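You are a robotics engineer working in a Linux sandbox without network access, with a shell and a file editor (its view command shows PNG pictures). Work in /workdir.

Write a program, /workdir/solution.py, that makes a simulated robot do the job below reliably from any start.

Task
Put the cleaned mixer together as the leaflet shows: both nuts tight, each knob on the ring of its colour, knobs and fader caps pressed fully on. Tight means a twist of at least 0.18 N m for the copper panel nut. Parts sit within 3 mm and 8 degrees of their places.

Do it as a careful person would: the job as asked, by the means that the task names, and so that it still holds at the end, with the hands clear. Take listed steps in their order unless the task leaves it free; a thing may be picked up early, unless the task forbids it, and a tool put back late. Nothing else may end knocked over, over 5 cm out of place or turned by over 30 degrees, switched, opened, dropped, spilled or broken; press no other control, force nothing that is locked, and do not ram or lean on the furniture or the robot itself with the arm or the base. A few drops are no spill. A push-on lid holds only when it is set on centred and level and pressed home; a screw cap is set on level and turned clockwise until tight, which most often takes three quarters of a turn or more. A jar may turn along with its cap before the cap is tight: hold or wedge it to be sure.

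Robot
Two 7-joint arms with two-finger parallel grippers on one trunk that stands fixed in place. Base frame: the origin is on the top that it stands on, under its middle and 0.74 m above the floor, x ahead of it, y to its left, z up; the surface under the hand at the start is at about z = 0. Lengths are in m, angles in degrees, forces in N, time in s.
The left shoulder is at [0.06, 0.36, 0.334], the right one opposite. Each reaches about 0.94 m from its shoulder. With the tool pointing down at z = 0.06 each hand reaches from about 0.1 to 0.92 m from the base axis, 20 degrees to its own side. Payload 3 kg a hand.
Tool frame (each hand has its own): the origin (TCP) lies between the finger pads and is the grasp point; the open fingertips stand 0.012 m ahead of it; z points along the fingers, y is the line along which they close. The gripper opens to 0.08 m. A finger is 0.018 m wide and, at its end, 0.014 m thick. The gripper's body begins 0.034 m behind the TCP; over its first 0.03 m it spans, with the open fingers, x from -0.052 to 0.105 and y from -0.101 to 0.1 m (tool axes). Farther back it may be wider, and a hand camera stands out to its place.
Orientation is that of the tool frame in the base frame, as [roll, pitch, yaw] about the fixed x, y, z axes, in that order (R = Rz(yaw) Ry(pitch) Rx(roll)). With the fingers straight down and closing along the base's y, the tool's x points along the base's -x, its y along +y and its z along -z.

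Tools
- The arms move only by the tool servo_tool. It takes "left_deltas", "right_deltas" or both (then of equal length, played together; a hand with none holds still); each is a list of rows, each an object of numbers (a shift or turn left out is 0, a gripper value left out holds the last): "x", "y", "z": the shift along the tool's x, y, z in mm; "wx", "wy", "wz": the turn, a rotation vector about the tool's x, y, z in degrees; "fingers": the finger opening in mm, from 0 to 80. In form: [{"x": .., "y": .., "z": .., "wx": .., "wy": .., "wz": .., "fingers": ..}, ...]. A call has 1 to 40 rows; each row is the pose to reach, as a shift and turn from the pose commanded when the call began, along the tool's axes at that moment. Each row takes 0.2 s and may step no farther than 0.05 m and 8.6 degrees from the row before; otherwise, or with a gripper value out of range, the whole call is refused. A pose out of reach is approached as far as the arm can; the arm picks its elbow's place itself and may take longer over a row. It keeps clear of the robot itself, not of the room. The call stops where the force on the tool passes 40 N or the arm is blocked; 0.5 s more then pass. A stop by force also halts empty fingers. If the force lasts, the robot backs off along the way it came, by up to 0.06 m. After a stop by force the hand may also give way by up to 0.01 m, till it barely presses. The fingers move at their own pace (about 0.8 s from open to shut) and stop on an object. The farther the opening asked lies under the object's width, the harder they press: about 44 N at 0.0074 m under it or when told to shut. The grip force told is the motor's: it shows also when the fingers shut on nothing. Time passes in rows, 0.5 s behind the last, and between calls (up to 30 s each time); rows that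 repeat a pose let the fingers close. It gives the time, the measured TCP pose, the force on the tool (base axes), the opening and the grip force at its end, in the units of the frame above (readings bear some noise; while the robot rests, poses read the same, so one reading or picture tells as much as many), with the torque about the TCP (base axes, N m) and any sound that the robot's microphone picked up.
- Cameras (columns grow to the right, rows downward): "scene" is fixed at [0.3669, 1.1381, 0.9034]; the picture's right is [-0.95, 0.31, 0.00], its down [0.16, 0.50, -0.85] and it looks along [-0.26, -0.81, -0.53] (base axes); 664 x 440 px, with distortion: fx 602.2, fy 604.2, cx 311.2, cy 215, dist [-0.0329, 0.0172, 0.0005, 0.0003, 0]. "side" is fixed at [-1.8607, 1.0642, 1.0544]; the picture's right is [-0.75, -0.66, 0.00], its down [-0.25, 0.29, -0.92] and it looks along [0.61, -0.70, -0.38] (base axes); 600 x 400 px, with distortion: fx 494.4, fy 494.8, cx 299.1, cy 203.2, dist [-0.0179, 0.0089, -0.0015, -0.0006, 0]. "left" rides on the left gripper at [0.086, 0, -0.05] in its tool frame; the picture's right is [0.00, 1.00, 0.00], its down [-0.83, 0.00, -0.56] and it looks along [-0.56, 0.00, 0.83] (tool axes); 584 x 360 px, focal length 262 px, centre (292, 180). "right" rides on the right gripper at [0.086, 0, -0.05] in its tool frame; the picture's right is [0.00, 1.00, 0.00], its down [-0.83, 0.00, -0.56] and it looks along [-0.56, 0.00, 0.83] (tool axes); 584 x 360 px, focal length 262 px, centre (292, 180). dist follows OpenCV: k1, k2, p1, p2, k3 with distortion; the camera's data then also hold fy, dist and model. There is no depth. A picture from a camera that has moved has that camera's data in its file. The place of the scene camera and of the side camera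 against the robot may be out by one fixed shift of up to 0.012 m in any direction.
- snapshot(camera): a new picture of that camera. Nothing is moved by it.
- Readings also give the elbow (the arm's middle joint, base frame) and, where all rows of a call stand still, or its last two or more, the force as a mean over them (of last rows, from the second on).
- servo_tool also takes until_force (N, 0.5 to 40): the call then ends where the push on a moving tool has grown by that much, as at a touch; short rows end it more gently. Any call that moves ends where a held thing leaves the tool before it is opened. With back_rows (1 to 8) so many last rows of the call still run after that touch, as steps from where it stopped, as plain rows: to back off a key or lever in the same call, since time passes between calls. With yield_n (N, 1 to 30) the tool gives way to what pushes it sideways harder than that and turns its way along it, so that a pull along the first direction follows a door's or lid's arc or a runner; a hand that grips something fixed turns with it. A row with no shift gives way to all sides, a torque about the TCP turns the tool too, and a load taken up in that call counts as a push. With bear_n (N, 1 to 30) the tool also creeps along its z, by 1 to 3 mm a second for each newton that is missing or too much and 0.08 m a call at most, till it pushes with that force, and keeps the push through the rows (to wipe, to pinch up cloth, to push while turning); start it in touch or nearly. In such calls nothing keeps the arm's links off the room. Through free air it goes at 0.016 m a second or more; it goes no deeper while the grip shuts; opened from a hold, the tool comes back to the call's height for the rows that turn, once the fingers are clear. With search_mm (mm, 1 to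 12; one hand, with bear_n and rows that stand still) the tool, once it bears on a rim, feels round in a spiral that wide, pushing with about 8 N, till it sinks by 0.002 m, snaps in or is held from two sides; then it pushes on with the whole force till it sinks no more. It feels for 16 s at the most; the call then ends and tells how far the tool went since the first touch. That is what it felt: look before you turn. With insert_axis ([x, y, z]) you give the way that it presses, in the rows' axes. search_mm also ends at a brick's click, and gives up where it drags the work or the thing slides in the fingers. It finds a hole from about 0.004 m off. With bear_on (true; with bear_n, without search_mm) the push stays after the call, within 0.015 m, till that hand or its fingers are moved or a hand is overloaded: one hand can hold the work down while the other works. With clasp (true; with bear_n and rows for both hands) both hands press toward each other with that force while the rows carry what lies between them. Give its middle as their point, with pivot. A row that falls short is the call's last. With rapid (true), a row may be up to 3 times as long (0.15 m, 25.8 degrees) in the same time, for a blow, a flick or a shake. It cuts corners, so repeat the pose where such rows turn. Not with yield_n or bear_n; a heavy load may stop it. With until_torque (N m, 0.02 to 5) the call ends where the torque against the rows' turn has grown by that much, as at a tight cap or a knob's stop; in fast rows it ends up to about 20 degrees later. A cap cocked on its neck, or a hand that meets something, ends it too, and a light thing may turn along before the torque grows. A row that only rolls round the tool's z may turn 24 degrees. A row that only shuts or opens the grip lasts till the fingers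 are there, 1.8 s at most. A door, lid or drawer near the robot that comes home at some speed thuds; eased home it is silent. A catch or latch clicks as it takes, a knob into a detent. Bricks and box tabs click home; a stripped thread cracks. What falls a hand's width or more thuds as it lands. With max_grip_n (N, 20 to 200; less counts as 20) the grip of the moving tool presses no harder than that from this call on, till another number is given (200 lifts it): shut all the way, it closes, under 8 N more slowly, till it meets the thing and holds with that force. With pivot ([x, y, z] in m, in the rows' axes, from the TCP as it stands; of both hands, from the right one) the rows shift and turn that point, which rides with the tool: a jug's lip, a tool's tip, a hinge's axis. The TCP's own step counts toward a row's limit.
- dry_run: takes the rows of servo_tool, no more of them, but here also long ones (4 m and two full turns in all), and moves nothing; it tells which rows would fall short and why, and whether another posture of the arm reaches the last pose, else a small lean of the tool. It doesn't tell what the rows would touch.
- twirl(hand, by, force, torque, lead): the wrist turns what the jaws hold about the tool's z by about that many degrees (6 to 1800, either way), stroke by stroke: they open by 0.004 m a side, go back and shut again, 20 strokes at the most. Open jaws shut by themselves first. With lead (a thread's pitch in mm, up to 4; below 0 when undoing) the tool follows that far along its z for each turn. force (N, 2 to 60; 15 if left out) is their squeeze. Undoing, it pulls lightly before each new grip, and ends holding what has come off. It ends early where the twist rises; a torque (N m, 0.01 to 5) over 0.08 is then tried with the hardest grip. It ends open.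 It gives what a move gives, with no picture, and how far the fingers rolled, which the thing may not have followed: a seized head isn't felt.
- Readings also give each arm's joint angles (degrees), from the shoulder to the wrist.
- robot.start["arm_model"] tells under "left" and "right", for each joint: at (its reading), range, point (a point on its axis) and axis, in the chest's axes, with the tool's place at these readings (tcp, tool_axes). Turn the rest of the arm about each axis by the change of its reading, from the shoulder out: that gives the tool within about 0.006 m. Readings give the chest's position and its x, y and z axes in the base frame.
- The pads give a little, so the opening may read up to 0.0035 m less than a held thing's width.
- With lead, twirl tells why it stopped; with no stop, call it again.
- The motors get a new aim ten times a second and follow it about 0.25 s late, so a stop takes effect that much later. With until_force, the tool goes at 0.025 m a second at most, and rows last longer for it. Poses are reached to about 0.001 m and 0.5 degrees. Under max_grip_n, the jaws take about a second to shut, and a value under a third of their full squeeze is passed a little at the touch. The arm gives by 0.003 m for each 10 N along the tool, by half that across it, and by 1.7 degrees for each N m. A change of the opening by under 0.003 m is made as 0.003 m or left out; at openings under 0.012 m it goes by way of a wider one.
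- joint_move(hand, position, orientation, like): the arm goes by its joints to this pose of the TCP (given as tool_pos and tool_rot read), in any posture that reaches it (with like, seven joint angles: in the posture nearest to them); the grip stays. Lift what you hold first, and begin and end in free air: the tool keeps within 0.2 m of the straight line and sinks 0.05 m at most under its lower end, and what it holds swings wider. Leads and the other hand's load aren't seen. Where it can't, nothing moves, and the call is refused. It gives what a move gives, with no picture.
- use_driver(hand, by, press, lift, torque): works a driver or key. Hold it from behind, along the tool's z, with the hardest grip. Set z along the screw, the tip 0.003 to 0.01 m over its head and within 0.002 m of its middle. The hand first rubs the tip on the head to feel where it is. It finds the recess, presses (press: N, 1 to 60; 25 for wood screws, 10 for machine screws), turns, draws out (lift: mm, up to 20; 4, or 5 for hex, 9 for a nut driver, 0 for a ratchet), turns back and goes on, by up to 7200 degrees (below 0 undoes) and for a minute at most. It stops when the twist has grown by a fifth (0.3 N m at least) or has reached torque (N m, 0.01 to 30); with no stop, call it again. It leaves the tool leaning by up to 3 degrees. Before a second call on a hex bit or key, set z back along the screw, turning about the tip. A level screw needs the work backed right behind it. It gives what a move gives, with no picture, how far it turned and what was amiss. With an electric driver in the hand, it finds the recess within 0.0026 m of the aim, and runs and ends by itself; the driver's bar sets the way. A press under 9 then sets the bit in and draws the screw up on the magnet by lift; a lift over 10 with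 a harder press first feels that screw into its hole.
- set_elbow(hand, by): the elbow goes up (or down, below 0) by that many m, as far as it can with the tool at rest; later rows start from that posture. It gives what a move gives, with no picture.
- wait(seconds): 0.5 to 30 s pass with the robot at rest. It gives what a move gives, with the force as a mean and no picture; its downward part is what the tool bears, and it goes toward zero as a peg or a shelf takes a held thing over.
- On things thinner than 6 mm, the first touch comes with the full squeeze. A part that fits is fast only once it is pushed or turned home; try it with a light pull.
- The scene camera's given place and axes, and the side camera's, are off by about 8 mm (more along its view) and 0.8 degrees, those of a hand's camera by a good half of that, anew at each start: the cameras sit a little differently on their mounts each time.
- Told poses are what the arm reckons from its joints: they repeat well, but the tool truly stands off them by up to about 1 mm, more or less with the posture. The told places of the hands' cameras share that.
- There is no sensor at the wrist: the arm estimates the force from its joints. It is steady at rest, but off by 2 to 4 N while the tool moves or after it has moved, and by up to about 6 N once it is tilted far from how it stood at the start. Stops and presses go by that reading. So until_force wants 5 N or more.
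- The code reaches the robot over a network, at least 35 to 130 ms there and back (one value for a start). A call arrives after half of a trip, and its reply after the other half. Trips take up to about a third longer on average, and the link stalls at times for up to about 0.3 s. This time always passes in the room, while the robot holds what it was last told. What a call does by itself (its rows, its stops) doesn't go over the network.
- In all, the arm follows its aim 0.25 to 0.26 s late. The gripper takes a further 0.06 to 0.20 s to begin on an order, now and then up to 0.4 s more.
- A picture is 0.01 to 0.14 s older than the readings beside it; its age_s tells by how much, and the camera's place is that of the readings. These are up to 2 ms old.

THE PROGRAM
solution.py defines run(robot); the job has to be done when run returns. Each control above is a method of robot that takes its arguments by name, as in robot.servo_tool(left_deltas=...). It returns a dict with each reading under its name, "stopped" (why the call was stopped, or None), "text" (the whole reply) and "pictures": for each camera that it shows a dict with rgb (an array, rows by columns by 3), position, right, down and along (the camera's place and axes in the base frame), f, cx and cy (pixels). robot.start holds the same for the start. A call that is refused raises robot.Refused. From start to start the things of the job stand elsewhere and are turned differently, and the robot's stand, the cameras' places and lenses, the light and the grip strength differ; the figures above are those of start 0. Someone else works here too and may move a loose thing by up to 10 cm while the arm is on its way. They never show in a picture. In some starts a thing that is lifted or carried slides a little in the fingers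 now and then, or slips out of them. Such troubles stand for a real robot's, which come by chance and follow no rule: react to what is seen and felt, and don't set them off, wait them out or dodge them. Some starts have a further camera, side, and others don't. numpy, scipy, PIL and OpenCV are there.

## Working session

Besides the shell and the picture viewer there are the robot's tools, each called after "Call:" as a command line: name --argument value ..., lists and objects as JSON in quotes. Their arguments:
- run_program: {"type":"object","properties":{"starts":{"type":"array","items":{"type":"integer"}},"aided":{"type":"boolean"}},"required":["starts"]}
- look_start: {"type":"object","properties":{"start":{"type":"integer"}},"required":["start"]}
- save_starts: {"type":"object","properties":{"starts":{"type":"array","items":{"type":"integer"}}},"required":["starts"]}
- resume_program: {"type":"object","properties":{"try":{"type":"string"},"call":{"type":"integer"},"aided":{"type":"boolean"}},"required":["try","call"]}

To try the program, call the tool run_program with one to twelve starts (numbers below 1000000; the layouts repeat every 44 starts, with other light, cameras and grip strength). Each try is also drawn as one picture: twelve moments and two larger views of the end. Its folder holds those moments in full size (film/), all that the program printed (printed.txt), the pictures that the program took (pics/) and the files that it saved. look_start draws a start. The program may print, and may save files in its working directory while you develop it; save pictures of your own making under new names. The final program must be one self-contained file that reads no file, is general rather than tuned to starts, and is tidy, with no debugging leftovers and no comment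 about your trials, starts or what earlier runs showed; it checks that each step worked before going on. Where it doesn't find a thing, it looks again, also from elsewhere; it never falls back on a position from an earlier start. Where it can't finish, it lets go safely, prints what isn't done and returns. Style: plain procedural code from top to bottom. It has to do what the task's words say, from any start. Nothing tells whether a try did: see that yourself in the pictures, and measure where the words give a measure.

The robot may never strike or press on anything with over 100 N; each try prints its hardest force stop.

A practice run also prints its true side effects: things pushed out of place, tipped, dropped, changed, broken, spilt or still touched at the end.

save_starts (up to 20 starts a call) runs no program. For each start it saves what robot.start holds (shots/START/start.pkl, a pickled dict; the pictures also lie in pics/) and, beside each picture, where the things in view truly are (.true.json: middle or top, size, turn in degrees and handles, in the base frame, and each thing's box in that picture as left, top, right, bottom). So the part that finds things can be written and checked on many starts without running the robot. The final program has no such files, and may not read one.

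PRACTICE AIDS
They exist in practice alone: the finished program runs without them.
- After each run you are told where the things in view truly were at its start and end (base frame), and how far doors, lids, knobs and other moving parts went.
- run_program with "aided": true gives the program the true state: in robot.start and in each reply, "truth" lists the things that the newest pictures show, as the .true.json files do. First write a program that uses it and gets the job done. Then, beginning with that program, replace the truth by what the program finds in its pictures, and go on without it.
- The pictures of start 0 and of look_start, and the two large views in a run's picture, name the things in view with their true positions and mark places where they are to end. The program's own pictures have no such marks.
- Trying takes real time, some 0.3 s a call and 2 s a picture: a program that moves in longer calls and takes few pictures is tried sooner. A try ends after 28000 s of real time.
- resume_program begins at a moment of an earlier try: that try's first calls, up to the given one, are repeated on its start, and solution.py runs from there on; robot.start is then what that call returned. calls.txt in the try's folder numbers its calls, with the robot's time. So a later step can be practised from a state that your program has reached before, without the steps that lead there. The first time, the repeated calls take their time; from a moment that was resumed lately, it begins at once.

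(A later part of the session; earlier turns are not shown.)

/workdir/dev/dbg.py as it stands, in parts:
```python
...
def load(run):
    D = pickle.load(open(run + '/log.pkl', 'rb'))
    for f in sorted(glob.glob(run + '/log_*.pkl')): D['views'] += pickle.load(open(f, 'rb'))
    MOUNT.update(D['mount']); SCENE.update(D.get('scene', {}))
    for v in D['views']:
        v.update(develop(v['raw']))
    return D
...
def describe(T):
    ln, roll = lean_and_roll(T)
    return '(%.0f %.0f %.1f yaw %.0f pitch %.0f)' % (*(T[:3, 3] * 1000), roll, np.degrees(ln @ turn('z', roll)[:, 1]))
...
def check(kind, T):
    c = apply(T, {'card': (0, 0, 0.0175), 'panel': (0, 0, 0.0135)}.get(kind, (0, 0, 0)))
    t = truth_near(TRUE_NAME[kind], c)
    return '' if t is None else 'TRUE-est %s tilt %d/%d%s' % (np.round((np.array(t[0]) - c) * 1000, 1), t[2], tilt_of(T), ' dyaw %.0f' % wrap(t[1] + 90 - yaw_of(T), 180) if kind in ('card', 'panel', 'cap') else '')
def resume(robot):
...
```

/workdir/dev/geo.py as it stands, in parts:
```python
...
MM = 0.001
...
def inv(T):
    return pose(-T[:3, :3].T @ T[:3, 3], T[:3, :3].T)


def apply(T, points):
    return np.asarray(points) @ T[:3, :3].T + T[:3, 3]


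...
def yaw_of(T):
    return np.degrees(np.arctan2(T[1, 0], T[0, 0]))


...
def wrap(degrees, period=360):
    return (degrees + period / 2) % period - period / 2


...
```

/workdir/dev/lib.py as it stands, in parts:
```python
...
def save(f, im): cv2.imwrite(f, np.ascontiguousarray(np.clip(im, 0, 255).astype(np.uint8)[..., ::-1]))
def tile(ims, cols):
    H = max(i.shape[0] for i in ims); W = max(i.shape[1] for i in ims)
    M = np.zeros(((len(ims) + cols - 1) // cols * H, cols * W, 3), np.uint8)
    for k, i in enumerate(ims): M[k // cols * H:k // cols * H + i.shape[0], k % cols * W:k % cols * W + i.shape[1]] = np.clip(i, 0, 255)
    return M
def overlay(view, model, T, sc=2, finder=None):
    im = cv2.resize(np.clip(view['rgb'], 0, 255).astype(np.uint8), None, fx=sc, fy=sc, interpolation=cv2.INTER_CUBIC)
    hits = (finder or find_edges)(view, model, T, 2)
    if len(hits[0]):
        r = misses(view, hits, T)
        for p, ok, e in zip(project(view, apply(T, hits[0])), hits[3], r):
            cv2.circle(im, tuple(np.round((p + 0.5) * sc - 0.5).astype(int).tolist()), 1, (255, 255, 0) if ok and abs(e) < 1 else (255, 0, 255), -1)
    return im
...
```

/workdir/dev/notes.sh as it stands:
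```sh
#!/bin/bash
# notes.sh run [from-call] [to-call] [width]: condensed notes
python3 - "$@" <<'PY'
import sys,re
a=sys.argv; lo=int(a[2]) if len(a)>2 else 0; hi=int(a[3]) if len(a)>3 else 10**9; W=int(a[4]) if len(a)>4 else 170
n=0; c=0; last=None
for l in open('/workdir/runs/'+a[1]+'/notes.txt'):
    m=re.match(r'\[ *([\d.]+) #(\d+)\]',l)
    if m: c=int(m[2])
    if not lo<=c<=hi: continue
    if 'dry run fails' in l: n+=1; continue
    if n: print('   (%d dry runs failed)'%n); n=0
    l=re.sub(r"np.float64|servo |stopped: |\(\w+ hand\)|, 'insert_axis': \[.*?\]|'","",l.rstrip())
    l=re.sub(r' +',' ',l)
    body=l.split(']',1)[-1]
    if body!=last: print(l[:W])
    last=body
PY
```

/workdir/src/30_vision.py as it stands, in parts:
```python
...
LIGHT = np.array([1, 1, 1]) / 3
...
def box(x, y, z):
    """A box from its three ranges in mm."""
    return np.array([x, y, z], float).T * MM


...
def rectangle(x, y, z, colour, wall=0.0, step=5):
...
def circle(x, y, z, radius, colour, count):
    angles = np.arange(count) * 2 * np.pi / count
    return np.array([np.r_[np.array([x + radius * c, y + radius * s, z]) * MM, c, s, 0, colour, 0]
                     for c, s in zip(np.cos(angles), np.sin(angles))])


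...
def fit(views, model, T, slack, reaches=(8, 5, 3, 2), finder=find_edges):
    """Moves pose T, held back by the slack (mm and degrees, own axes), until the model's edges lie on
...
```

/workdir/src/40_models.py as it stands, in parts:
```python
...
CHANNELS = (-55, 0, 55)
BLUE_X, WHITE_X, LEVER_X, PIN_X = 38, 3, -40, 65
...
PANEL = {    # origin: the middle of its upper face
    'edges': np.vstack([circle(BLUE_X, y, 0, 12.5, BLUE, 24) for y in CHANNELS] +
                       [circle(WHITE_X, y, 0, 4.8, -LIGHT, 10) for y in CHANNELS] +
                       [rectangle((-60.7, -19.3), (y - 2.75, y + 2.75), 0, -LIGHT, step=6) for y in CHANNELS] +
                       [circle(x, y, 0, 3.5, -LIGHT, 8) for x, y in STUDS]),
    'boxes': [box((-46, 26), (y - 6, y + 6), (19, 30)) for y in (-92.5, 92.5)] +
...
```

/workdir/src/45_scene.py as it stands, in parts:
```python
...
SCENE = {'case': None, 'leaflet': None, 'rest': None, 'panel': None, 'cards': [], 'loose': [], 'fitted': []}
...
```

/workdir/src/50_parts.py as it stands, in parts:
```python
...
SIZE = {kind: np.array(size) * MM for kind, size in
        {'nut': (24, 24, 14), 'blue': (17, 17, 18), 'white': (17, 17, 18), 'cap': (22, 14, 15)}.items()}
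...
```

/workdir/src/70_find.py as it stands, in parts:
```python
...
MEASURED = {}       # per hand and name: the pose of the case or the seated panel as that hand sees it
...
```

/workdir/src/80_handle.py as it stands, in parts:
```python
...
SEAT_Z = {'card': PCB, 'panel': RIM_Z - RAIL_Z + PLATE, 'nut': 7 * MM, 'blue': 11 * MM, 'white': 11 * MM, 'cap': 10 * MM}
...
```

```bash
cd /workdir && for s in 19 1 18; do echo == $s; dev/notes.sh 015_start$s 0 9999 190 | grep -E "until_torque|\] 10 \{\}|tight after|rests at.*|gripped" | head -34 | cut -c1-175 | sed 's/the torque grew by the amount asked/TQ/'; done
```

```text
== 19
[ 74.0 #42] gripped 14.1 for 14.0 34.7 off [ 0.63 1.05 -0.46]
[ 106.5 #67] gripped 14.1 for 14.0 35.2 off [-0.76 0.26 -0.39]
[ 141.5 #88] gripped 14.1 for 14.0 34.5 off [-0.02 0.29 -0.56]
[ 182.3 #111] gripped 8.9 for 9.0 34.9 off [-0.35 -0.17 -0.42]
[ 283.6 #155] gripped 22.9 for 22.6 34.6 off [0.13 0.13 0.5 ]
[ 297.7 #163] rests at 5.7
[ 437.5 #260] [right] 12 {until_torque: 0.2} row 5 : TQ pos [480.6 -90.8 68.9] F [-0.2, 1.3, 0.8] M [-0.14, 0.1, 0.43] w 0.0229 35.1
[ 445.3 #265] [right] 10 {} None pos [480.9 -90.9 69.8] F [-3.6, 0.5, 1.1] M [-0.15, 0.01, 0.03] w 0.0229 35.1
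[ 455.5 #270] [right] 20 {until_torque: 0.2} row 12 : TQ pos [480.3 -90.9 69.1] F [0.0, 0.1, 1.5] M [-0.06, 0.25, 0.28] w 0.0229 34.9
[ 455.5 #270] tight after 18 strokes
[ 469.3 #279] gripped 22.6 for 22.6 35.2 off [-0.57 -0.11 -0. ]
[ 481.8 #286] rests at 6.1
[ 623.0 #383] [right] 12 {until_torque: 0.2} None pos [480.9 90.9 68.5] F [-0.6, 0.4, 1.5] M [-0.14, -0.08, 0.25] w 0.0226 35.3
[ 631.7 #388] [right] 12 {until_torque: 0.2} row 11 : TQ pos [480.2 91.2 69. ] F [-1.4, -1.7, 1.0] M [-0.03, 0.02, -0.03] w 0.0226 34.9
[ 639.6 #393] [right] 10 {} None pos [481. 90.9 69.4] F [-1.7, 1.0, 0.8] M [-0.06, 0.03, 0.13] w 0.0229 34.8
[ 649.7 #398] [right] 20 {until_torque: 0.2} None pos [481.2 90.8 69.2] F [-0.8, -0.6, 1.6] M [-0.15, -0.04, 0.06] w 0.0229 34.7
[ 658.6 #403] [right] 12 {until_torque: 0.2} None pos [480.6 91.4 69. ] F [0.5, 3.2, 1.0] M [-0.15, -0.04, -0.02] w 0.0229 35.0
[ 667.4 #408] [right] 12 {until_torque: 0.2} None pos [480.5 91.3 68.6] F [-1.0, 0.6, 0.7] M [-0.07, 0.18, -0.13] w 0.0229 34.9
[ 675.7 #413] [right] 12 {until_torque: 0.2} None pos [480.8 91. 68.3] F [0.0, 3.1, 1.3] M [-0.3, 0.25, -0.04] w 0.0229 34.6
[ 683.0 #418] [right] 12 {until_torque: 0.2} row 6 : TQ pos [480.8 90.7 68.5] F [-2.0, 0.1, 1.1] M [-0.18, -0.1, 0.1] w 0.0226 35.0
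[ 690.8 #423] [right] 10 {} None pos [480.3 90.8 68.6] F [-0.4, -0.2, 0.7] M [0.01, 0.08, 0.26] w 0.0226 34.0
[ 698.0 #428] [right] 20 {until_torque: 0.2} row 5 : TQ pos [480.8 90.7 68.6] F [-0.9, 0.6, 2.2] M [-0.01, 0.15, 0.01] w 0.0226 34.9
[ 698.0 #428] tight after 23 strokes
[ 711.3 #437] gripped 15.2 for 15.7 34.9 off [0.02 0.41 0.1 ]
[ 723.6 #444] rests at 1.3
[ 751.9 #458] gripped 15.2 for 15.7 35.3 off [-0.25 -0.27 0.1 ]
[ 763.8 #464] rests at -0.3
[ 790.9 #477] gripped 15.5 for 15.7 35.1 off [0.2 0.56 0.3 ]
[ 806.7 #485] rests at 0.9
[ 822.3 #495] gripped 15.2 for 15.7 35.4 off [-0.35 -0.79 0.7 ]
[ 833.9 #503] rests at 11.4
[ 863.7 #517] gripped 15.2 for 15.8 34.7 off [-0.12 -0.08 -0.4 ]
[ 876.5 #524] rests at 0.5
[ 911.0 #543] gripped 14.8 for 15.7 35.1 off [-0.05 0.24 0.22]
== 1
[ 74.8 #42] gripped 14.3 for 14.0 25.9 off [ 0.31 -0.34 0.43]
[ 102.8 #62] gripped 14.3 for 14.0 25.6 off [0.22 0.21 0.25]
[ 138.6 #83] gripped 14.3 for 14.0 25.8 off [ 0.52 0.39 -0.16]
[ 180.9 #106] gripped 8.8 for 9.0 25.9 off [-0.13 0.24 0.83]
[ 278.0 #150] gripped 22.7 for 22.6 25.9 off [-0.05 -0.59 -0. ]
[ 290.4 #158] rests at 5.2
[ 439.3 #255] [right] 12 {until_torque: 0.2} None pos [479.3 -93.8 71.6] F [-0.8, -3.3, 1.2] M [0.04, 0.2, -0.01] w 0.0227 25.6
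[ 448.5 #260] [right] 12 {until_torque: 0.2} None pos [479.4 -93.9 70.8] F [1.8, -3.4, 0.4] M [0.15, 0.01, 0.07] w 0.0227 25.9
[ 454.7 #265] [right] 12 {until_torque: 0.2} row 3 : TQ pos [479.2 -92.8 70.9] F [1.1, 0.4, 0.8] M [0.19, 0.13, 0.08] w 0.0227 26.3
[ 462.5 #270] [right] 10 {} None pos [479. -93.1 70.2] F [-1.0, -2.6, 1.2] M [-0.21, 0.3, 0.08] w 0.0231 26.1
[ 472.8 #275] [right] 20 {until_torque: 0.2} None pos [479. -93.2 70.4] F [-1.1, -0.8, 1.1] M [-0.08, 0.2, 0.15] w 0.0231 25.7
[ 482.0 #280] [right] 12 {until_torque: 0.2} None pos [479.2 -93.9 70.4] F [-0.6, -2.6, 0.9] M [-0.02, 0.09, -0.13] w 0.0231 25.6
[ 488.9 #285] [right] 12 {until_torque: 0.2} row 4 : TQ pos [479.3 -92.6 70.5] F [-0.2, 0.2, 0.2] M [-0.15, 0.07, -0.05] w 0.0231 26.5
[ 497.1 #290] [right] 10 {} None pos [479.3 -93. 70.2] F [0.9, -0.4, -0.2] M [0.18, 0.19, 0.0] w 0.0227 25.7
[ 504.1 #295] [right] 20 {until_torque: 0.2} row 6 : TQ pos [479. -92.5 70.1] F [0.7, 0.2, -0.6] M [-0.05, 0.12, 0.11] w 0.0231 25.9
[ 504.1 #295] tight after 22 strokes
[ 518.4 #304] gripped 23.4 for 22.6 26.6 off [ 0.17 -0.2 -0.5 ]
[ 531.6 #312] rests at 5.8
[ 677.5 #409] [right] 12 {until_torque: 0.2} None pos [481.6 89.3 71. ] F [-0.8, -3.3, 0.8] M [-0.04, 0.17, 0.01] w 0.0227 26.2
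[ 686.9 #414] [right] 12 {until_torque: 0.2} None pos [481.5 89.5 70.9] F [3.2, -3.6, 1.8] M [-0.12, 0.23, -0.09] w 0.0227 26.0
[ 696.9 #419] [right] 12 {until_torque: 0.2} row 10 : TQ pos [481.7 89.6 70.5] F [1.1, 0.5, 0.7] M [-0.07, 0.22, 0.09] w 0.0227 26.1
[ 704.9 #424] [right] 10 {} None pos [481.6 89.7 70.6] F [0.2, 1.6, 1.0] M [-0.1, 0.39, -0.02] w 0.0231 25.8
[ 714.7 #429] [right] 20 {until_torque: 0.2} None pos [481.6 89.4 70.6] F [1.0, 0.6, 0.7] M [0.07, 0.14, 0.01] w 0.0231 26.2
[ 724.2 #434] [right] 12 {until_torque: 0.2} None pos [481.5 89.5 69.6] F [1.3, 0.9, 2.0] M [0.01, 0.4, -0.02] w 0.0231 25.7
[ 730.6 #439] [right] 12 {until_torque: 0.2} row 3 : TQ pos [481.7 89.6 69.7] F [0.9, -0.2, 0.9] M [0.15, 0.25, 0.17] w 0.0231 26.2
[ 738.4 #444] [right] 10 {} None pos [481.4 89.7 70. ] F [1.5, 0.0, 0.9] M [0.07, 0.31, -0.07] w 0.0231 25.5
[ 749.5 #449] [right] 20 {until_torque: 0.2} None pos [481.6 89.6 70.2] F [2.1, 0.4, 0.8] M [0.05, 0.25, -0.03] w 0.0227 25.8
[ 756.1 #454] [right] 12 {until_torque: 0.2} row 3 : TQ pos [482. 89.7 69.2] F [0.0, 0.9, 0.7] M [0.14, 0.15, 0.0] w 0.0227 26.6
[ 763.9 #459] [right] 10 {} None pos [481.8 89.6 69.7] F [1.0, 1.5, 1.2] M [-0.19, 0.16, 0.06] w 0.0231 26.1
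[ 770.1 #464] [right] 20 {until_torque: 0.2} row 2 : TQ pos [481.7 89.5 70.7] F [1.3, 0.6, 1.7] M [-0.06, 0.23, 0.1] w 0.0231 25.9
[ 770.1 #464] tight after 23 strokes
[ 796.6 #477] gripped 15.4 for 15.7 25.3 off [-0.72 -0.24 -0.4 ]
[ 809.1 #485] rests at 12.3
[ 846.3 #500] gripped 15.7 for 15.8 25.9 off [ 0.23 -0.28 0.5 ]
== 18
[ 78.6 #43] gripped 14.2 for 14.0 40.8 off [-0.62 -0.46 0.3 ]
[ 119.1 #66] gripped 14.2 for 14.0 41.6 off [-0.93 -0.8 0.44]
[ 159.2 #89] gripped 14.2 for 14.0 41.1 off [0.23 0.24 0.85]
[ 197.2 #110] gripped 8.6 for 9.0 41.5 off [-0.33 -0.23 0.24]
[ 235.8 #129] gripped 8.6 for 9.0 40.7 off [ 0.45 -0.22 0.66]
[ 329.5 #175] gripped 22.8 for 22.6 41.3 off [0.49 0.21 0.4 ]
[ 342.7 #183] rests at 5.5
[ 490.5 #280] [right] 12 {until_torque: 0.2} None pos [ 430.2 -140.6 69.8] F [-0.3, 3.1, 1.3] M [-0.48, -0.23, -0.09] w 0.0228 28.4
[ 499.7 #285] [right] 12 {until_torque: 0.2} None pos [ 429.9 -140.3 69.6] F [-0.4, 2.1, 2.5] M [-0.17, -0.27, 0.02] w 0.0224 30.9
[ 509.1 #290] [right] 12 {until_torque: 0.2} None pos [ 429.8 -140.2 69.2] F [-1.1, 1.8, 0.4] M [-0.37, -0.27, 0.06] w 0.0228 31.4
[ 517.8 #295] [right] 12 {until_torque: 0.2} None pos [ 429.6 -140.3 68.8] F [2.9, 1.4, 0.2] M [-0.14, 0.05, 0.0] w 0.0228 31.9
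[ 527.2 #300] [right] 12 {until_torque: 0.2} None pos [ 430.1 -140.6 69.3] F [-1.6, 0.4, -0.7] M [-0.05, -0.31, -0.02] w 0.0228 30.9
[ 534.9 #305] [right] 12 {until_torque: 0.2} row 4 : TQ pos [ 430.2 -140.6 69.2] F [-0.9, -0.8, 0.2] M [0.06, -0.18, 0.06] w 0.0228 31.2
[ 543.2 #310] [right] 10 {} None pos [ 429.9 -140.6 69.5] F [-3.3, 0.5, 0.5] M [-0.12, -0.47, 0.0] w 0.0228 31.4
[ 553.5 #315] [right] 20 {until_torque: 0.2} None pos [ 429.8 -140.6 69.1] F [-1.0, -0.7, 1.1] M [0.11, -0.15, 0.15] w 0.0228 30.0
[ 560.1 #320] [right] 12 {until_torque: 0.2} row 2 : TQ pos [ 430.5 -140.5 69.5] F [-0.8, 2.1, 2.1] M [-0.26, -0.33, 0.09] w 0.0228 29.4
[ 568.4 #325] [right] 10 {} None pos [ 430.1 -140.8 69.2] F [-1.4, 1.8, -0.8] M [-0.2, -0.16, 0.15] w 0.0228 32.2
[ 575.5 #330] [right] 20 {until_torque: 0.2} row 4 : TQ pos [ 430. -141. 69.4] F [-0.1, 1.2, 0.0] M [-0.1, -0.16, -0.01] w 0.0228 30.8
[ 575.5 #330] tight after 24 strokes
[ 598.7 #343] gripped 22.8 for 22.6 40.7 off [ 0.03 -0.22 0.8 ]
[ 611.3 #350] rests at 5.1
[ 763.3 #447] [right] 12 {until_torque: 0.2} None pos [431.8 40.8 70.2] F [1.1, -0.3, 1.9] M [-0.18, -0.05, 0.07] w 0.0228 31.0
[ 773.4 #452] [right] 12 {until_torque: 0.2} None pos [431.3 41.2 70.6] F [-2.9, 1.1, -0.6] M [-0.09, -0.16, -0.02] w 0.0224 31.4
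[ 782.1 #457] [right] 12 {until_torque: 0.2} None pos [431.9 40.7 70.2] F [-3.4, 2.3, 1.4] M [-0.15, -0.3, 0.0] w 0.0224 32.2
[ 790.8 #462] [right] 12 {until_torque: 0.2} None pos [432.2 40.6 69.6] F [-2.4, -0.4, 0.7] M [-0.39, -0.13, 0.02] w 0.0224 30.7
[ 800.2 #467] [right] 12 {until_torque: 0.2} None pos [431.6 40.8 69.1] F [-1.6, 2.8, 0.1] M [-0.29, -0.33, 0.01] w 0.0228 31.4
[ 809.3 #472] [right] 12 {until_torque: 0.2} None pos [431.3 41. 69.3] F [-0.1, 2.7, 1.2] M [-0.1, -0.36, -0.04] w 0.0228 30.5
[ 816.1 #477] [right] 12 {until_torque: 0.2} row 3 : TQ pos [431.7 41.1 69.7] F [-1.2, 1.4, 1.0] M [-0.19, -0.28, 0.0] w 0.0228 28.3
[ 824.3 #482] [right] 10 {} None pos [431.7 40.9 69.6] F [-1.3, 2.0, 0.6] M [-0.16, -0.17, 0.03] w 0.0231 32.2
[ 830.8 #487] [right] 20 {until_torque: 0.2} row 3 : TQ pos [431.6 41. 69.7] F [-1.0, 1.6, -0.8] M [-0.13, 0.0, -0.07] w 0.0231 31.6
[ 830.8 #487] tight after 24 strokes
[ 871.4 #508] gripped 14.9 for 15.8 40.5 off [ 0.33 0.09 -0.2 ]
[ 885.4 #515] rests at 0.6
[ 901.7 #525] gripped 14.9 for 15.7 40.7 off [-0.47 0.28 0.9 ]
```

```bash
cd /workdir && grep -l twirl runs/*/notes.txt runs/*/printed.txt 2>/dev/null; grep -h twirl runs/*/notes.txt | cut -c1-420 | head -12
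```

```text
runs/009_start3/notes.txt
runs/011_start3/notes.txt
runs/012_start3/notes.txt
[ 187.3 #119]   twirl {'hand': 'left', 'by': 90, 'lead': 1, 'torque': 0.25} stopped: None pos [480.4  91.5  74.8] F [4.2, 1.6, 0.5] M [-0.24, 0.36, -0.03] w 0.0359 q [3.5, 22.5, 26.1, 136.4, -23.9, 24.9, -39.7] fingers rolled: 90.0 | strokes: 2
[ 216.0 #121]   twirl {'hand': 'left', 'by': 400, 'lead': 1, 'torque': 0.25} stopped: None pos [480.4  91.8  73.4] F [1.6, 1.3, 0.2] M [-0.2, 0.15, -0.18] w 0.0359 q [-3.2, 24.4, 32.2, 135.6, -30.8, 26.6, -75.1] fingers rolled: 400.0 | strokes: 4
[ 244.7 #123]   twirl {'hand': 'left', 'by': 400, 'lead': 1, 'torque': 0.25} stopped: None pos [480.7  91.6  72.6] F [3.5, 0.6, -0.7] M [0.04, 0.36, -0.05] w 0.0359 q [-10.1, 26.9, 38.5, 135.0, -37.8, 28.4, -110.4] fingers rolled: 400.0 | strokes: 4
[ 273.3 #125]   twirl {'hand': 'left', 'by': 400, 'lead': 1, 'torque': 0.25} stopped: None pos [479.4  91.8  71.5] F [3.1, -0.8, 0.9] M [-0.04, 0.25, -0.05] w 0.0359 q [-16.7, 30.0, 44.7, 134.4, -45.0, 31.0, -145.6] fingers rolled: 400.0 | strokes: 4
[ 325.5 #130]   twirl {'hand': 'left', 'by': 720, 'lead': 1, 'torque': 0.26} stopped: None pos [479.7  92.   70. ] F [3.5, 0.5, 1.3] M [-0.06, 0.23, -0.11] w 0.0359 q [-0.9, 24.5, 30.1, 135.2, -27.1, 27.2, -68.6] fingers rolled: 720.0 | strokes: 6
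[ 352.0 #132]   twirl {'hand': 'left', 'by': 720, 'lead': 1, 'torque': 0.26} stopped: the twist at the wrist rose to the torque asked for pos [479.3  91.9  70.3] F [4.8, 1.0, 2.4] M [-0.18, 0.47, -0.07] w 0.0357 q [-8.8, 27.0, 37.5, 134.4, -34.3, 29.6, -105.1] fingers rolled: 221.0 | strokes: 4 | stopped: the twist at the wrist rose to the torque asked for
[ 369.9 #141]   twirl {'hand': 'left', 'by': 1000, 'lead': 1, 'torque': 0.07} stopped: the twist at the wrist rose to the torque asked for pos [479.6  92.1  69. ] F [2.3, 0.2, 2.3] M [0.04, 0.27, -0.08] w 0.0359 q [6.1, 23.0, 23.5, 136.3, -20.5, 24.2, -40.6] fingers rolled: 854.0 | strokes: 7 | stopped: the twist at the wrist rose to the torque asked for
[ 385.8 #144]   twirl {'hand': 'left', 'by': 1000, 'lead': 1, 'torque': 0.07} stopped: the twist at the wrist rose to the torque asked for pos [479.7  92.2  68.9] F [2.1, 2.0, 1.9] M [-0.12, 0.26, -0.04] w 0.0365 q [35.7, 20.7, -2.8, 137.2, 3.3, 22.2, 79.7] fingers rolled: 1.0 | strokes: 2 | stopped: the twist at the wrist rose to the torque asked for
[ 399.7 #147]   twirl {'hand': 'left', 'by': 100, 'lead': 1, 'torque': 0.12} stopped: the twist at the wrist rose to the torque asked for pos [479.6  92.3  68.8] F [3.4, 0.6, -2.2] M [-0.11, 0.24, -0.06] w 0.0369 q [32.1, 20.7, 0.3, 137.1, 0.3, 22.3, 64.4] fingers rolled: 2.0 | strokes: 2 | stopped: the twist at the wrist rose to the torque asked for
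[ 414.1 #150]   twirl {'hand': 'left', 'by': 100, 'lead': 1, 'torque': 0.18} stopped: the twist at the wrist rose to the torque asked for pos [479.4  92.3  68.8] F [1.6, 1.5, 1.6] M [-0.15, 0.18, -0.1] w 0.0369 q [31.7, 20.7, 0.8, 137.3, -1.2, 21.9, 60.4] fingers rolled: 22.0 | strokes: 2 | stopped: the twist at the wrist rose to the torque asked for
[ 424.4 #153]   twirl {'hand': 'left', 'by': 100, 'lead': 1, 'torque': 0.26} stopped: None pos [479.7  92.8  68.7] F [3.7, 0.3, 2.0] M [0.01, 0.31, 0.02] w 0.0365 q [15.3, 21.6, 15.2, 137.0, -14.4, 22.6, -7.3] fingers rolled: 100.0 | strokes: 2
[ 436.3 #156]   twirl {'hand': 'left', 'by': 100, 'lead': 1, 'torque': 0.35} stopped: None pos [480.1  92.5  68.6] F [2.9, 2.2, 0.5] M [-0.21, 0.26, 0.05] w 0.0365 q [15.7, 21.6, 14.9, 136.7, -14.1, 23.0, -7.2] fingers rolled: 100.0 | strokes: 2
```

```bash
cd /workdir && grep -h -E "twirl|heard" runs/011_start3/notes.txt runs/012_start3/notes.txt runs/009_start3/notes.txt | sed -E "s/pos \[.*w 0.0[0-9]+ q \[[^]]*\]//; s/the twist at the wrist rose to the torque asked for/TQ/g" | cut -c1-220 | tail -32; cat runs/011_start3/printed.txt | tail -5; cat dev/t1.py dev/t2.py
```

```text
[ 325.5 #130]   twirl {'hand': 'left', 'by': 720, 'lead': 1, 'torque': 0.26} stopped: None  fingers rolled: 720.0 | strokes: 6
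[ 352.0 #132]   twirl {'hand': 'left', 'by': 720, 'lead': 1, 'torque': 0.26} stopped: TQ  fingers rolled: 221.0 | strokes: 4 | stopped: TQ
[ 369.9 #141]   twirl {'hand': 'left', 'by': 1000, 'lead': 1, 'torque': 0.07} stopped: TQ  fingers rolled: 854.0 | strokes: 7 | stopped: TQ
[ 385.8 #144]   twirl {'hand': 'left', 'by': 1000, 'lead': 1, 'torque': 0.07} stopped: TQ  fingers rolled: 1.0 | strokes: 2 | stopped: TQ
[ 399.7 #147]   twirl {'hand': 'left', 'by': 100, 'lead': 1, 'torque': 0.12} stopped: TQ  fingers rolled: 2.0 | strokes: 2 | stopped: TQ
[ 414.1 #150]   twirl {'hand': 'left', 'by': 100, 'lead': 1, 'torque': 0.18} stopped: TQ  fingers rolled: 22.0 | strokes: 2 | stopped: TQ
[ 424.4 #153]   twirl {'hand': 'left', 'by': 100, 'lead': 1, 'torque': 0.26} stopped: None  fingers rolled: 100.0 | strokes: 2
[ 436.3 #156]   twirl {'hand': 'left', 'by': 100, 'lead': 1, 'torque': 0.35} stopped: None  fingers rolled: 100.0 | strokes: 2
[ 447.7 #159]   twirl {'hand': 'left', 'by': 100, 'lead': 1, 'torque': 0.5} stopped: None  fingers rolled: 100.0 | strokes: 2
[ 459.0 #162]   twirl {'hand': 'left', 'by': 100, 'lead': 1, 'torque': 0.9} stopped: None  fingers rolled: 100.0 | strokes: 2
[ 187.3 #119]   twirl {'hand': 'left', 'by': 90, 'lead': 1, 'torque': 0.25} stopped: None  fingers rolled: 90.0 | strokes: 2
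[ 216.0 #121]   twirl {'hand': 'left', 'by': 400, 'lead': 1, 'torque': 0.25} stopped: None  fingers rolled: 400.0 | strokes: 4
[ 244.7 #123]   twirl {'hand': 'left', 'by': 400, 'lead': 1, 'torque': 0.25} stopped: None  fingers rolled: 400.0 | strokes: 4
[ 273.3 #125]   twirl {'hand': 'left', 'by': 400, 'lead': 1, 'torque': 0.25} stopped: None  fingers rolled: 400.0 | strokes: 4
[ 303.2 #144]    text: heard: snap
[ 342.1 #164]    text: the left tool went since the first touch: [0.0007, 0.0001, -0.0009] | heard: snap
[ 375.6 #184]    text: heard: snap
def run(robot):
    robot = begin(robot)
    hand='right'
    move(robot, {'left': park_pose('left')})
    move(robot, {hand: downward((0.42,-0.2,0.15),0,20)})
    for goal_yaw in (150, 175, 180, -175, -150):
        poses = path(hand, tool(hand), [downward((0.42,-0.25,0.1),10), downward((0.417,0,0.1),goal_yaw)], 0.035)
        poses = poses[::2] + poses[-1:]
        rows = rows_for(hand, poses)
        r = robot.dry_run(right_deltas=rows)
        print(goal_yaw, len(rows), [round(x['wz']) for x in rows[-4:]], extra_text(r)[:140])
        prev = np.zeros(3)
        for x in rows:
            v = np.array([x['wx'],x['wy'],x['wz']])
            w = v - 360*unit(v)
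            if norm(w-prev) < norm(v-prev): v = w
            x.update(wx=float(v[0]),wy=float(v[1]),wz=float(v[2])); prev = v
        r = robot.dry_run(right_deltas=rows)
        print('   unwrapped', [round(x['wz']) for x in rows[-4:]], extra_text(r)[:140])
def truths():
    return [(t['name'][-5:], t['centre'], t['yaw'], t['tilt']) for t in DBG['truth'] if 'card' in t['name'] or 'mixer' in t['name'] and 'leaf' not in t['name']]
def run(robot):
    robot = begin(robot); restore(STATE)
    try:
        panel = SCENE['panel']; seat = seat_on(MEASURED['left', 'case'], 'panel', (0, 0))
        grasp = pick_up(robot, panel, seat); hand = 'left'
        move(robot, {hand: raised(tool(hand), 0.035)}, 0.008)
        check_hold(robot, grasp, panel)
        carry(robot, grasp, panel, raised(seat, 0.025) @ inv(grasp['held']))
        check_hold(robot, grasp, panel)
        move(robot, {'right': downward((0.40, -0.45, 0.25), 0, 0)})
        move(robot, {'right': viewpoint((0.42, -0.06, 0.06), 0.27, 70, -18)})
        goal = seat @ inv(grasp['held'])
        settle(robot, hand, raised(goal, 0.025))
        for h in (25, 20, 17, 15, 13, 11, 9):
            r = lower(robot, hand, raised(goal, h * MM), MM)
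            g = dict(grasp); check_hold(robot, g, panel)
            note('h', h, 'r %.1f' % (r / MM), show(tool(hand) @ g['held']), six_of(inv(raised(seat, h * MM)) @ tool(hand) @ g['held']) * [1000, 1000, 1000, 57.3, 57.3, 57.3])
            if h in (25, 15, 9): look(robot, 'right'); note(truths())
    except Exception:
        note(traceback.format_exc())
    dump()
```

```bash
cd /workdir && for s in 9 19 1 18; do echo == $s; dev/notes.sh 015_start$s 0 9999 150 | grep -E "in hand (blue|white|cap)|rests at|since the first" | sed -E 's/^\[[^]]*\] //; s/text: the \w+ tool went since the first touch:/went/; s/TRUE-est/T/; s/in hand //' | awk '/^(blue|white|cap)/{printf "\n%s", $0; on=1; next} on{printf " | %s", $0}' | cut -c1-165; echo; done; dev/notes.sh 015_start4 0 9999 220 | grep -B3 -A1 -m1 "passed\|40 N\|limit"
```

```text
== 9

blue [-0.82 -0. 0.9 ] turn 3 0.71 -> 0.81 T [ 1.6 -0.2 -0.1] tilt 0/0 | rests at 11.4 | went [-0.0019, 0.0021, -0.0109]
blue [ 0.3 -0.04 0.23] turn 1 0.80 -> 0.89 T [ 0.1 0.1 -0.3] tilt 0/0 | rests at 0.6
blue [-0.81 -0.03 1.98] turn 3 0.57 -> 0.79 T [ 1.1 0.4 -0.8] tilt 0/0 | rests at 0.9
white [-0.28 -0.1 0.54] turn 2 -0.14 -> -0.06 T [-0.3 -0.4 -0.2] tilt 1/0 | rests at 0.8
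white [-0.31 -0.01 -0.05] turn 1 -0.22 -> -0.20 T [ 0.7 -0. 0.2] tilt 1/0 | rests at 11.9 | went [-0.0011, 0.0011, -0.0107]
white [-0.5 -0.08 0.45] turn 2 -0.43 -> -0.38 T [ 0.6 -0.4 -0.3] tilt 0/0 | rests at 1.2
cap [ 1.22 -0.07 -0.07] turn 6 0.57 -> 0.62 T [-0.5 -0.4 -0.3] tilt 0/0 dyaw -0 | rests at 1.0
cap [ 0.85 -0.17 1.62] turn 4 0.32 -> 0.60 T [ 0.6 0.1 -1.2] tilt 1/0 dyaw 0 | rests at 1.5
cap [-0.18 -0.05 0.38] turn 4 0.80 -> 0.80 T [-0.1 -2.3 -0.1] tilt 0/0 dyaw 1 | rests at 9.2 | went [0.0006, 0.0028, -0.0068]

== 19

blue [-0.7 -0.07 0.41] turn 4 0.83 -> 0.88 T [1.4 0.3 0. ] tilt 0/0 | rests at 1.3
blue [ 0.01 -0.02 0.75] turn 1 0.68 -> 0.77 T [-1.3 -0.8 -0.6] tilt 0/0 | rests at -0.3
blue [-1.02 0.09 0.68] turn 3 0.82 -> 0.87 T [ 0.9 -0.1 0.3] tilt 1/0 | rests at 0.9
white [-1.52 -0.06 1.47] turn 3 0.30 -> 0.41 T [ 1.3 0.5 -0.2] tilt 1/0 | rests at 11.4 | went [0.0004, -0.0002, -0.0108]
white [ 0.17 0.13 -0.13] turn 2 0.09 -> 0.10 T [-1. -1. -0.2] tilt 1/0 | rests at 0.5
white [-0.74 0.14 -0.19] turn 1 -0.39 -> -0.27 T [-0.5 -0.9 0.4] tilt 0/0 | rests at 0.2
cap [-1.36 -0.14 0.09] turn 2 0.76 -> 0.81 T [-0.3 -1. -0.1] tilt 0/0 dyaw 1 | rests at -0.2
cap [-0.52 -0.05 0.51] turn 0 0.84 -> 0.84 T [-0.2 -0.2 -0.5] tilt 0/0 dyaw -1 | rests at 0.1
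cap [ 0.21 -0.08 0.04] turn 4 0.59 -> 0.61 T [-0.6 -0.5 -0.1] tilt 0/0 dyaw 0 | rests at 0.4

== 1

blue [-0.05 0.06 0.15] turn 2 0.85 -> 0.89 T [-0.2 -0.3 -0.2] tilt 0/0 | rests at 12.3 | went [-0.0029, -0.0017, -0.0111]
blue [ 0.29 0.04 -0.22] turn 1 0.87 -> 0.89 T [-1.4 -0.2 -0.3] tilt 0/0 | rests at 10.5 | went [-0.001, -0.0017, -0.0108]
blue [-0.15 0.19 0.35] turn 1 0.84 -> 0.90 T [-0.9 0.1 0. ] tilt 1/0 | rests at 10.4 | went [0.0003, -0.002, -0.0111]
white [-0.18 -0.02 -0.16] turn 3 0.61 -> 0.62 T [ 0.1 -0.6 -0.7] tilt 1/0 | rests at 11.0 | went [-0.0024, -0.0018, -0.0102]
white [-0.22 0.02 0.29] turn 4 0.52 -> 0.58 T [-0.9 -0.2 -0.2] tilt 1/0 | rests at 0.5
white [-0.43 -0.04 -0.31] turn 4 0.51 -> 0.54 T [-0.2 -0.2 -0.5] tilt 0/0 | rests at 0.7
cap [ 0. -0. 0.3] turn 5 0.57 -> 0.60 T [ 1.2 -0.5 -0.3] tilt 1/0 dyaw -0 | rests at 8.4 | went [-0.0034, 0.0001, -0.0068]
cap [-0.01 -0.23 0.03] turn 2 0.80 -> 0.84 T [-0.1 -1. 0.4] tilt 1/0 dyaw -1 | rests at 7.4 | went [-0.0001, 0.0016, -0.0067]
cap [-0.01 -0.18 -0.12] turn 1 0.83 -> 0.86 T [-0.1 -1. 0.1] tilt 0/0 dyaw 1 | rests at 1.2

== 18

blue [-1.39 0.18 -0.26] turn 3 0.53 -> 0.61 T [ 0.4 -0.1 0.5] tilt 0/0 | rests at 0.6
blue [-1.76 0.04 0.02] turn 3 0.44 -> 0.51 T [ 0.5 0.2 -0.5] tilt 0/0 | rests at 0.1
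blue [ 0.14 0.07 -0.72] turn 6 0.73 -> 0.81 T [ 1. 0.1 -1.1] tilt 0/0 | rests at 1.9
white [ 0.21 0.11 -0.11] turn 3 -0.45 -> -0.42 T [ 0.2 -0.6 0. ] tilt 0/0 | rests at 11.7 | went [-0.001, -0.0016, -0.0107]
white [0.59 0.12 2.15] turn 33 -0.87 -> -0.73 T [-0.5 0.1 -0.6] tilt 0/0 | rests at 11.6 | went [-0.0032, -0.0013, -0.0072]
white [ 0.6 0.1 -1.02] turn 4 -0.47 -> -0.40 T [ 0.5 0. -0.1] tilt 0/0 | rests at 1.3
cap [-0.33 0.12 -0.05] turn 9 0.72 -> 0.78 T [0.1 0.2 0.3] tilt 0/0 dyaw 0 | rests at 0.9
cap [-1.9 -0.02 1.22] turn 5 0.72 -> 0.78 T [-0.8 -0.6 0.3] tilt 0/0 dyaw 0 | rests at -0.7
cap [-0.09 -0.09 -0.2 ] turn 4 0.53 -> 0.61 T [-0.1 0.1 0.4] tilt 0/0 dyaw 1 | rests at 0.6

[ 264.2 #145] grasp nut right (289 149 26.5 yaw 75 pitch 0) straight cost 11 open 35
[ 271.4 #148] gripped 22.6 for 22.6 32.9 off [ 0.33 -0.12 0.4 ]
[ 276.0 #151] in hand nut [0.09 0.04 0.32] turn 1 0.96 -> 0.98 TRUE-est [-0.2 0.4 -0.7] tilt 1/0
[ 282.1 #155] [right] 22 {until_force: 7} row 10 : the force on the tool passed its limit at 40 N (the readings are from after the stop) pos [482. -91.7 76.9] F [0.0, -0.8, 0.5] M [0.04, 0.06, 0.04] w 0.0226 33.7
[ 283.2 #156] [right] 13 {until_force: 7} row 3 : touch pos [481.8 -91.9 75.6] F [-1.1, -1.8, 0.9] M [-0.03, 0.06, 0.02] w 0.0226 32.9Traceback (most recent call last):
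  File "<stdin>", line 13, in <module>
BrokenPipeError: [Errno 32] Broken pipe
```

```bash
cd /workdir && cat > dev/a31.py <<'E'
exec(open('dev/lib.py').read())
D=load('runs/015_start9'); MEASURED.update(D['measured'])
V=[v for v in D['views'] if 'held' in v]; ims=[]
print(len(V), [(v['kind'], describe(v['tool'])) for v in V])
for k in (0,2,5,6,8,10):
    v=V[k]
    ims.append(cv2.resize(v['raw'][130:360,170:414],None,fx=2.2,fy=2.2,interpolation=cv2.INTER_CUBIC))
save('pics/a.png',tile(ims,3))
E
python3 dev/a31.py
```

```text
11 [('nut', '(482 -90 111.3 yaw 44 pitch -0)'), ('nut', '(482 90 108.5 yaw 43 pitch 0)'), ('blue', '(453 -56 109.3 yaw 1 pitch 0)'), ('blue', '(454 -0 101.4 yaw -1 pitch 0)'), ('blue', '(453 54 109.3 yaw -2 pitch 0)'), ('white', '(419 -55 110.0 yaw -0 pitch -1)'), ('white', '(420 1 103.7 yaw -1 pitch -0)'), ('white', '(418 54 109.8 yaw -0 pitch -0)'), ('cap', '(376 -55 110.1 yaw 0 pitch -0)'), ('cap', '(374 -0 100.1 yaw -0 pitch -0)'), ('cap', '(375 56 100.7 yaw -91 pitch -0)')]
```

View /workdir/pics/a.png

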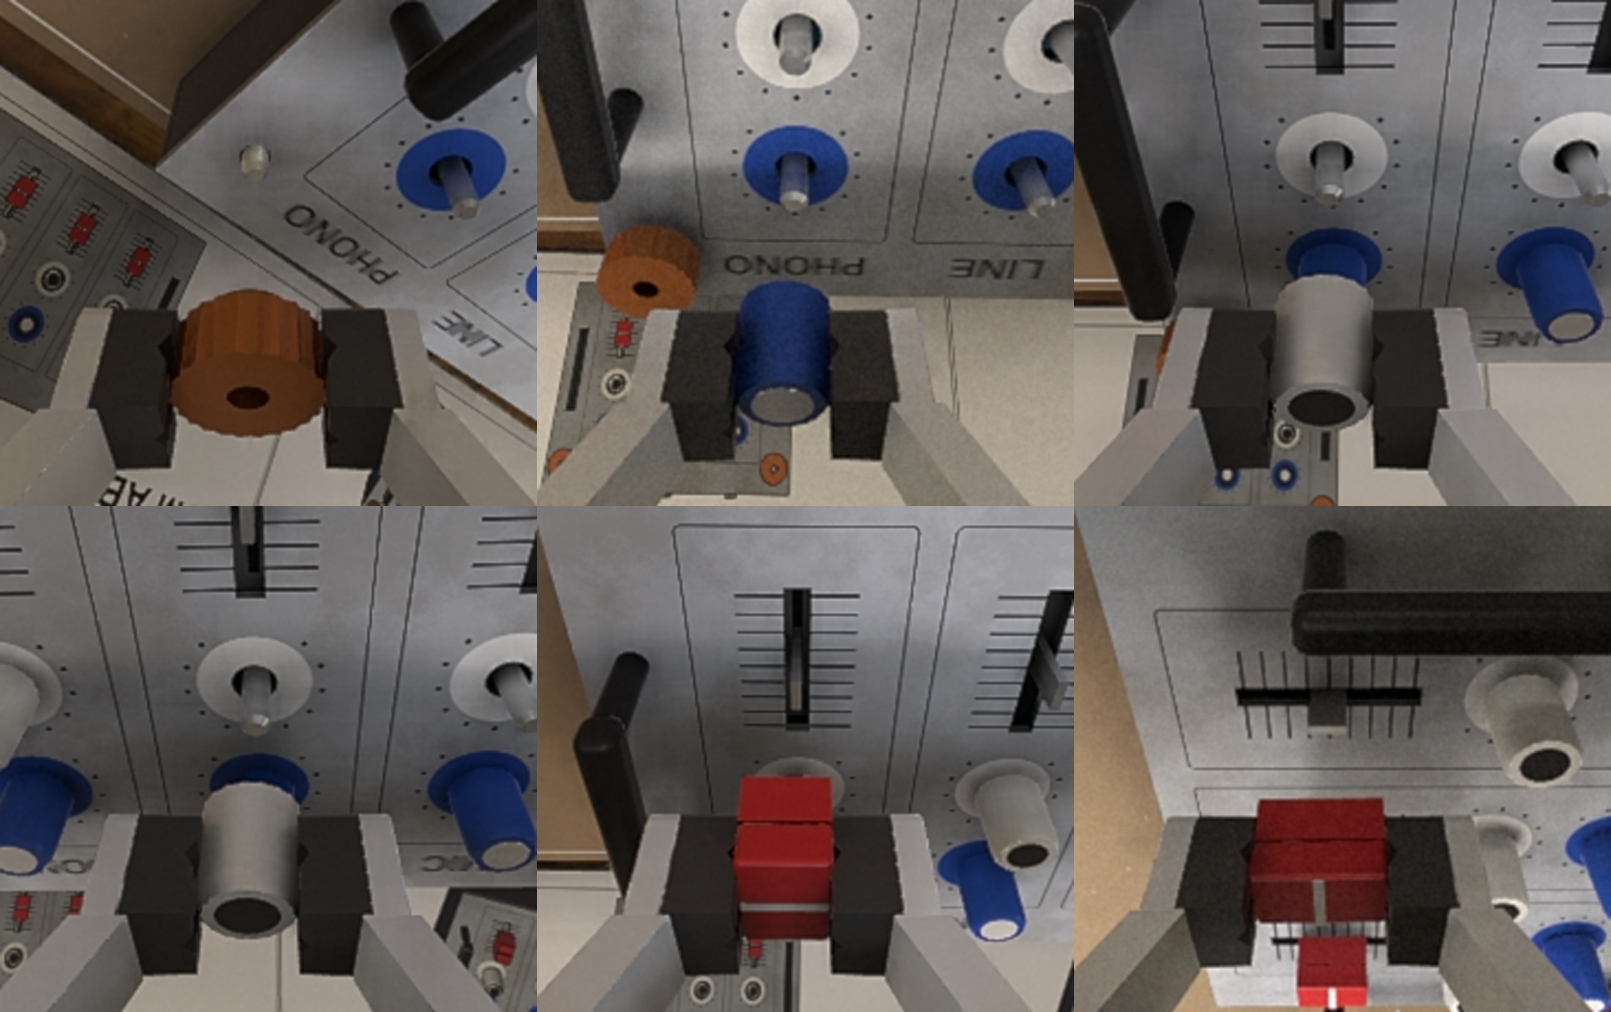

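```bash
cd /workdir && cat > dev/a32.py <<'E'
exec(open('dev/lib.py').read())
MARK={'nut':circle(0,0,7,2.8,-LIGHT,12),'blue':circle(0,0,9,5,np.array([1.0,0,0]),16),'white':circle(0,0,9,5,-LIGHT,16),
 'cap':rectangle((-1.5,1.5),(-7,7),7.5,np.array([0,.5,.5]),step=2)}
ims=[]
for run in ('015_start9','015_start15','013_start9','013_start4','013_start19'):
    try: D=load('runs/'+run)
    except Exception as e: print(run,e); continue
    MEASURED.update(D['measured'])
    fitted=[p for p in SCENE['fitted'] if p['kind']!='card']
    V=[v for v in D['views'] if 'held' in v]
    print(run,len(V))
    for k,v in enumerate(V):
        kind=v['kind']; E=v['tool']@v['held']; M={'edges':MARK[kind],'boxes':[]}
        T,share=fit([v],M,E,(1.5,1.5,0.5,0.1,0.1,3 if kind=='cap' else 0.1))
        base=MEASURED[v['hand'],'panel']
        boxes=PANEL['boxes']+[box((x-3,x+3),(y-3,y+3),(0,14)) for x in (BLUE_X,WHITE_X) for y in CHANNELS]+[box((-45,-35),(y-1.5,y+1.5),(0,14)) for y in CHANNELS]
        for p in fitted[:k]:
            c=np.r_[p['place'],SEAT_Z[p['kind']]/MM]; s=SIZE[p['kind']]/MM/2
            boxes.append(box(*zip(c-s,c+s)))
        c=apply(inv(base),E[:3,3])/MM; boxes.append(box(*zip(c-11,c+11)))
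        P,s2=fit([v],dict(PANEL,boxes=boxes),base,(8,8,2,0.3,0.3,3),(12,8,5,3,2))
        seat=np.r_[c[:2],0]*MM
        dp=(apply(P,seat)-apply(base,seat))/MM; dk=(T-E)[:3,3]/MM
        print(k,kind,v['hand'],'mark',dk,'%.2f'%share,'dyaw %.1f'%wrap(yaw_of(T)-yaw_of(E)),'| panel',dp,'%.2f'%s2,'| shaft-part',(dp-dk)[:2])
        if run=='015_start9' and k in (0,2,5,8,9,10): ims.append(overlay(v,M,T,4)[240*4:345*4,230*4:354*4])
save('pics/a.png',tile(ims,3))
E
python3 dev/a32.py
```

```text
015_start9 11
0 nut right mark [-0.76 -0.55  0.08] 0.92 dyaw -0.0 | panel [-0.18  0.04 -0.54] 0.94 | shaft-part [0.58 0.59]
1 nut left mark [-1.05 -1.41 -0.08] 1.00 dyaw -0.0 | panel [ 1.44 -0.3  -0.41] 0.86 | shaft-part [2.49 1.11]
2 blue left mark [-0.52  0.12 -0.55] 1.00 dyaw -0.0 | panel [ 0.04  0.63 -0.35] 0.99 | shaft-part [0.56 0.51]
3 blue right mark [-0.6  -0.16 -0.21] 1.00 dyaw 0.0 | panel [ 0.01  0.2  -0.21] 0.97 | shaft-part [0.61 0.36]
4 blue left mark [-1.86  0.38 -0.81] 1.00 dyaw 0.0 | panel [ 0.64  1.01 -0.25] 0.98 | shaft-part [2.5  0.63]
5 white right mark [-0.26 -0.46 -0.6 ] 1.00 dyaw -0.0 | panel [-0.53  0.45 -0.29] 0.98 | shaft-part [-0.26  0.91]
6 white right mark [ 0.3  -0.62 -0.1 ] 0.69 dyaw -0.0 | panel [-0.03  0.31 -0.08] 0.99 | shaft-part [-0.33  0.93]
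7 white right mark [-0.24 -0.16 -0.25] 0.69 dyaw -0.0 | panel [ 0.65  0.64 -0.21] 0.98 | shaft-part [0.89 0.8 ]
8 cap right mark [-0.03 -0.   -0.13] 1.00 dyaw 0.2 | panel [-0.65  1.07  0.54] 1.00 | shaft-part [-0.62  1.07]
9 cap left mark [-2.14  0.   -0.52] 0.64 dyaw 0.1 | panel [ 0.94  1.13 -0.11] 0.98 | shaft-part [3.07 1.13]
10 cap left mark [-0.21  0.55 -0.19] 0.56 dyaw -0.1 | panel [ 1.    0.94 -0.04] 1.00 | shaft-part [1.21 0.39]
015_start15 2
0 nut right mark [-0.6  -0.73  0.08] 0.75 dyaw 0.0 | panel [0.91 0.35 0.17] 0.90 | shaft-part [1.52 1.08]
1 nut right mark [-1.86 -1.78 -0.24] 0.83 dyaw -0.0 | panel [-4.05 -2.72 -0.13] 0.93 | shaft-part [-2.19 -0.94]
013_start9 0
013_start4 2
0 nut right mark [-0.83 -1.19 -0.04] 1.00 dyaw -0.0 | panel [-0.1  -0.24  0.13] 0.93 | shaft-part [0.73 0.96]
1 nut right mark [-1.41 -1.76 -0.2 ] 1.00 dyaw -0.0 | panel [-0.96 -0.7   0.02] 0.92 | shaft-part [0.45 1.06]
013_start19 0
```

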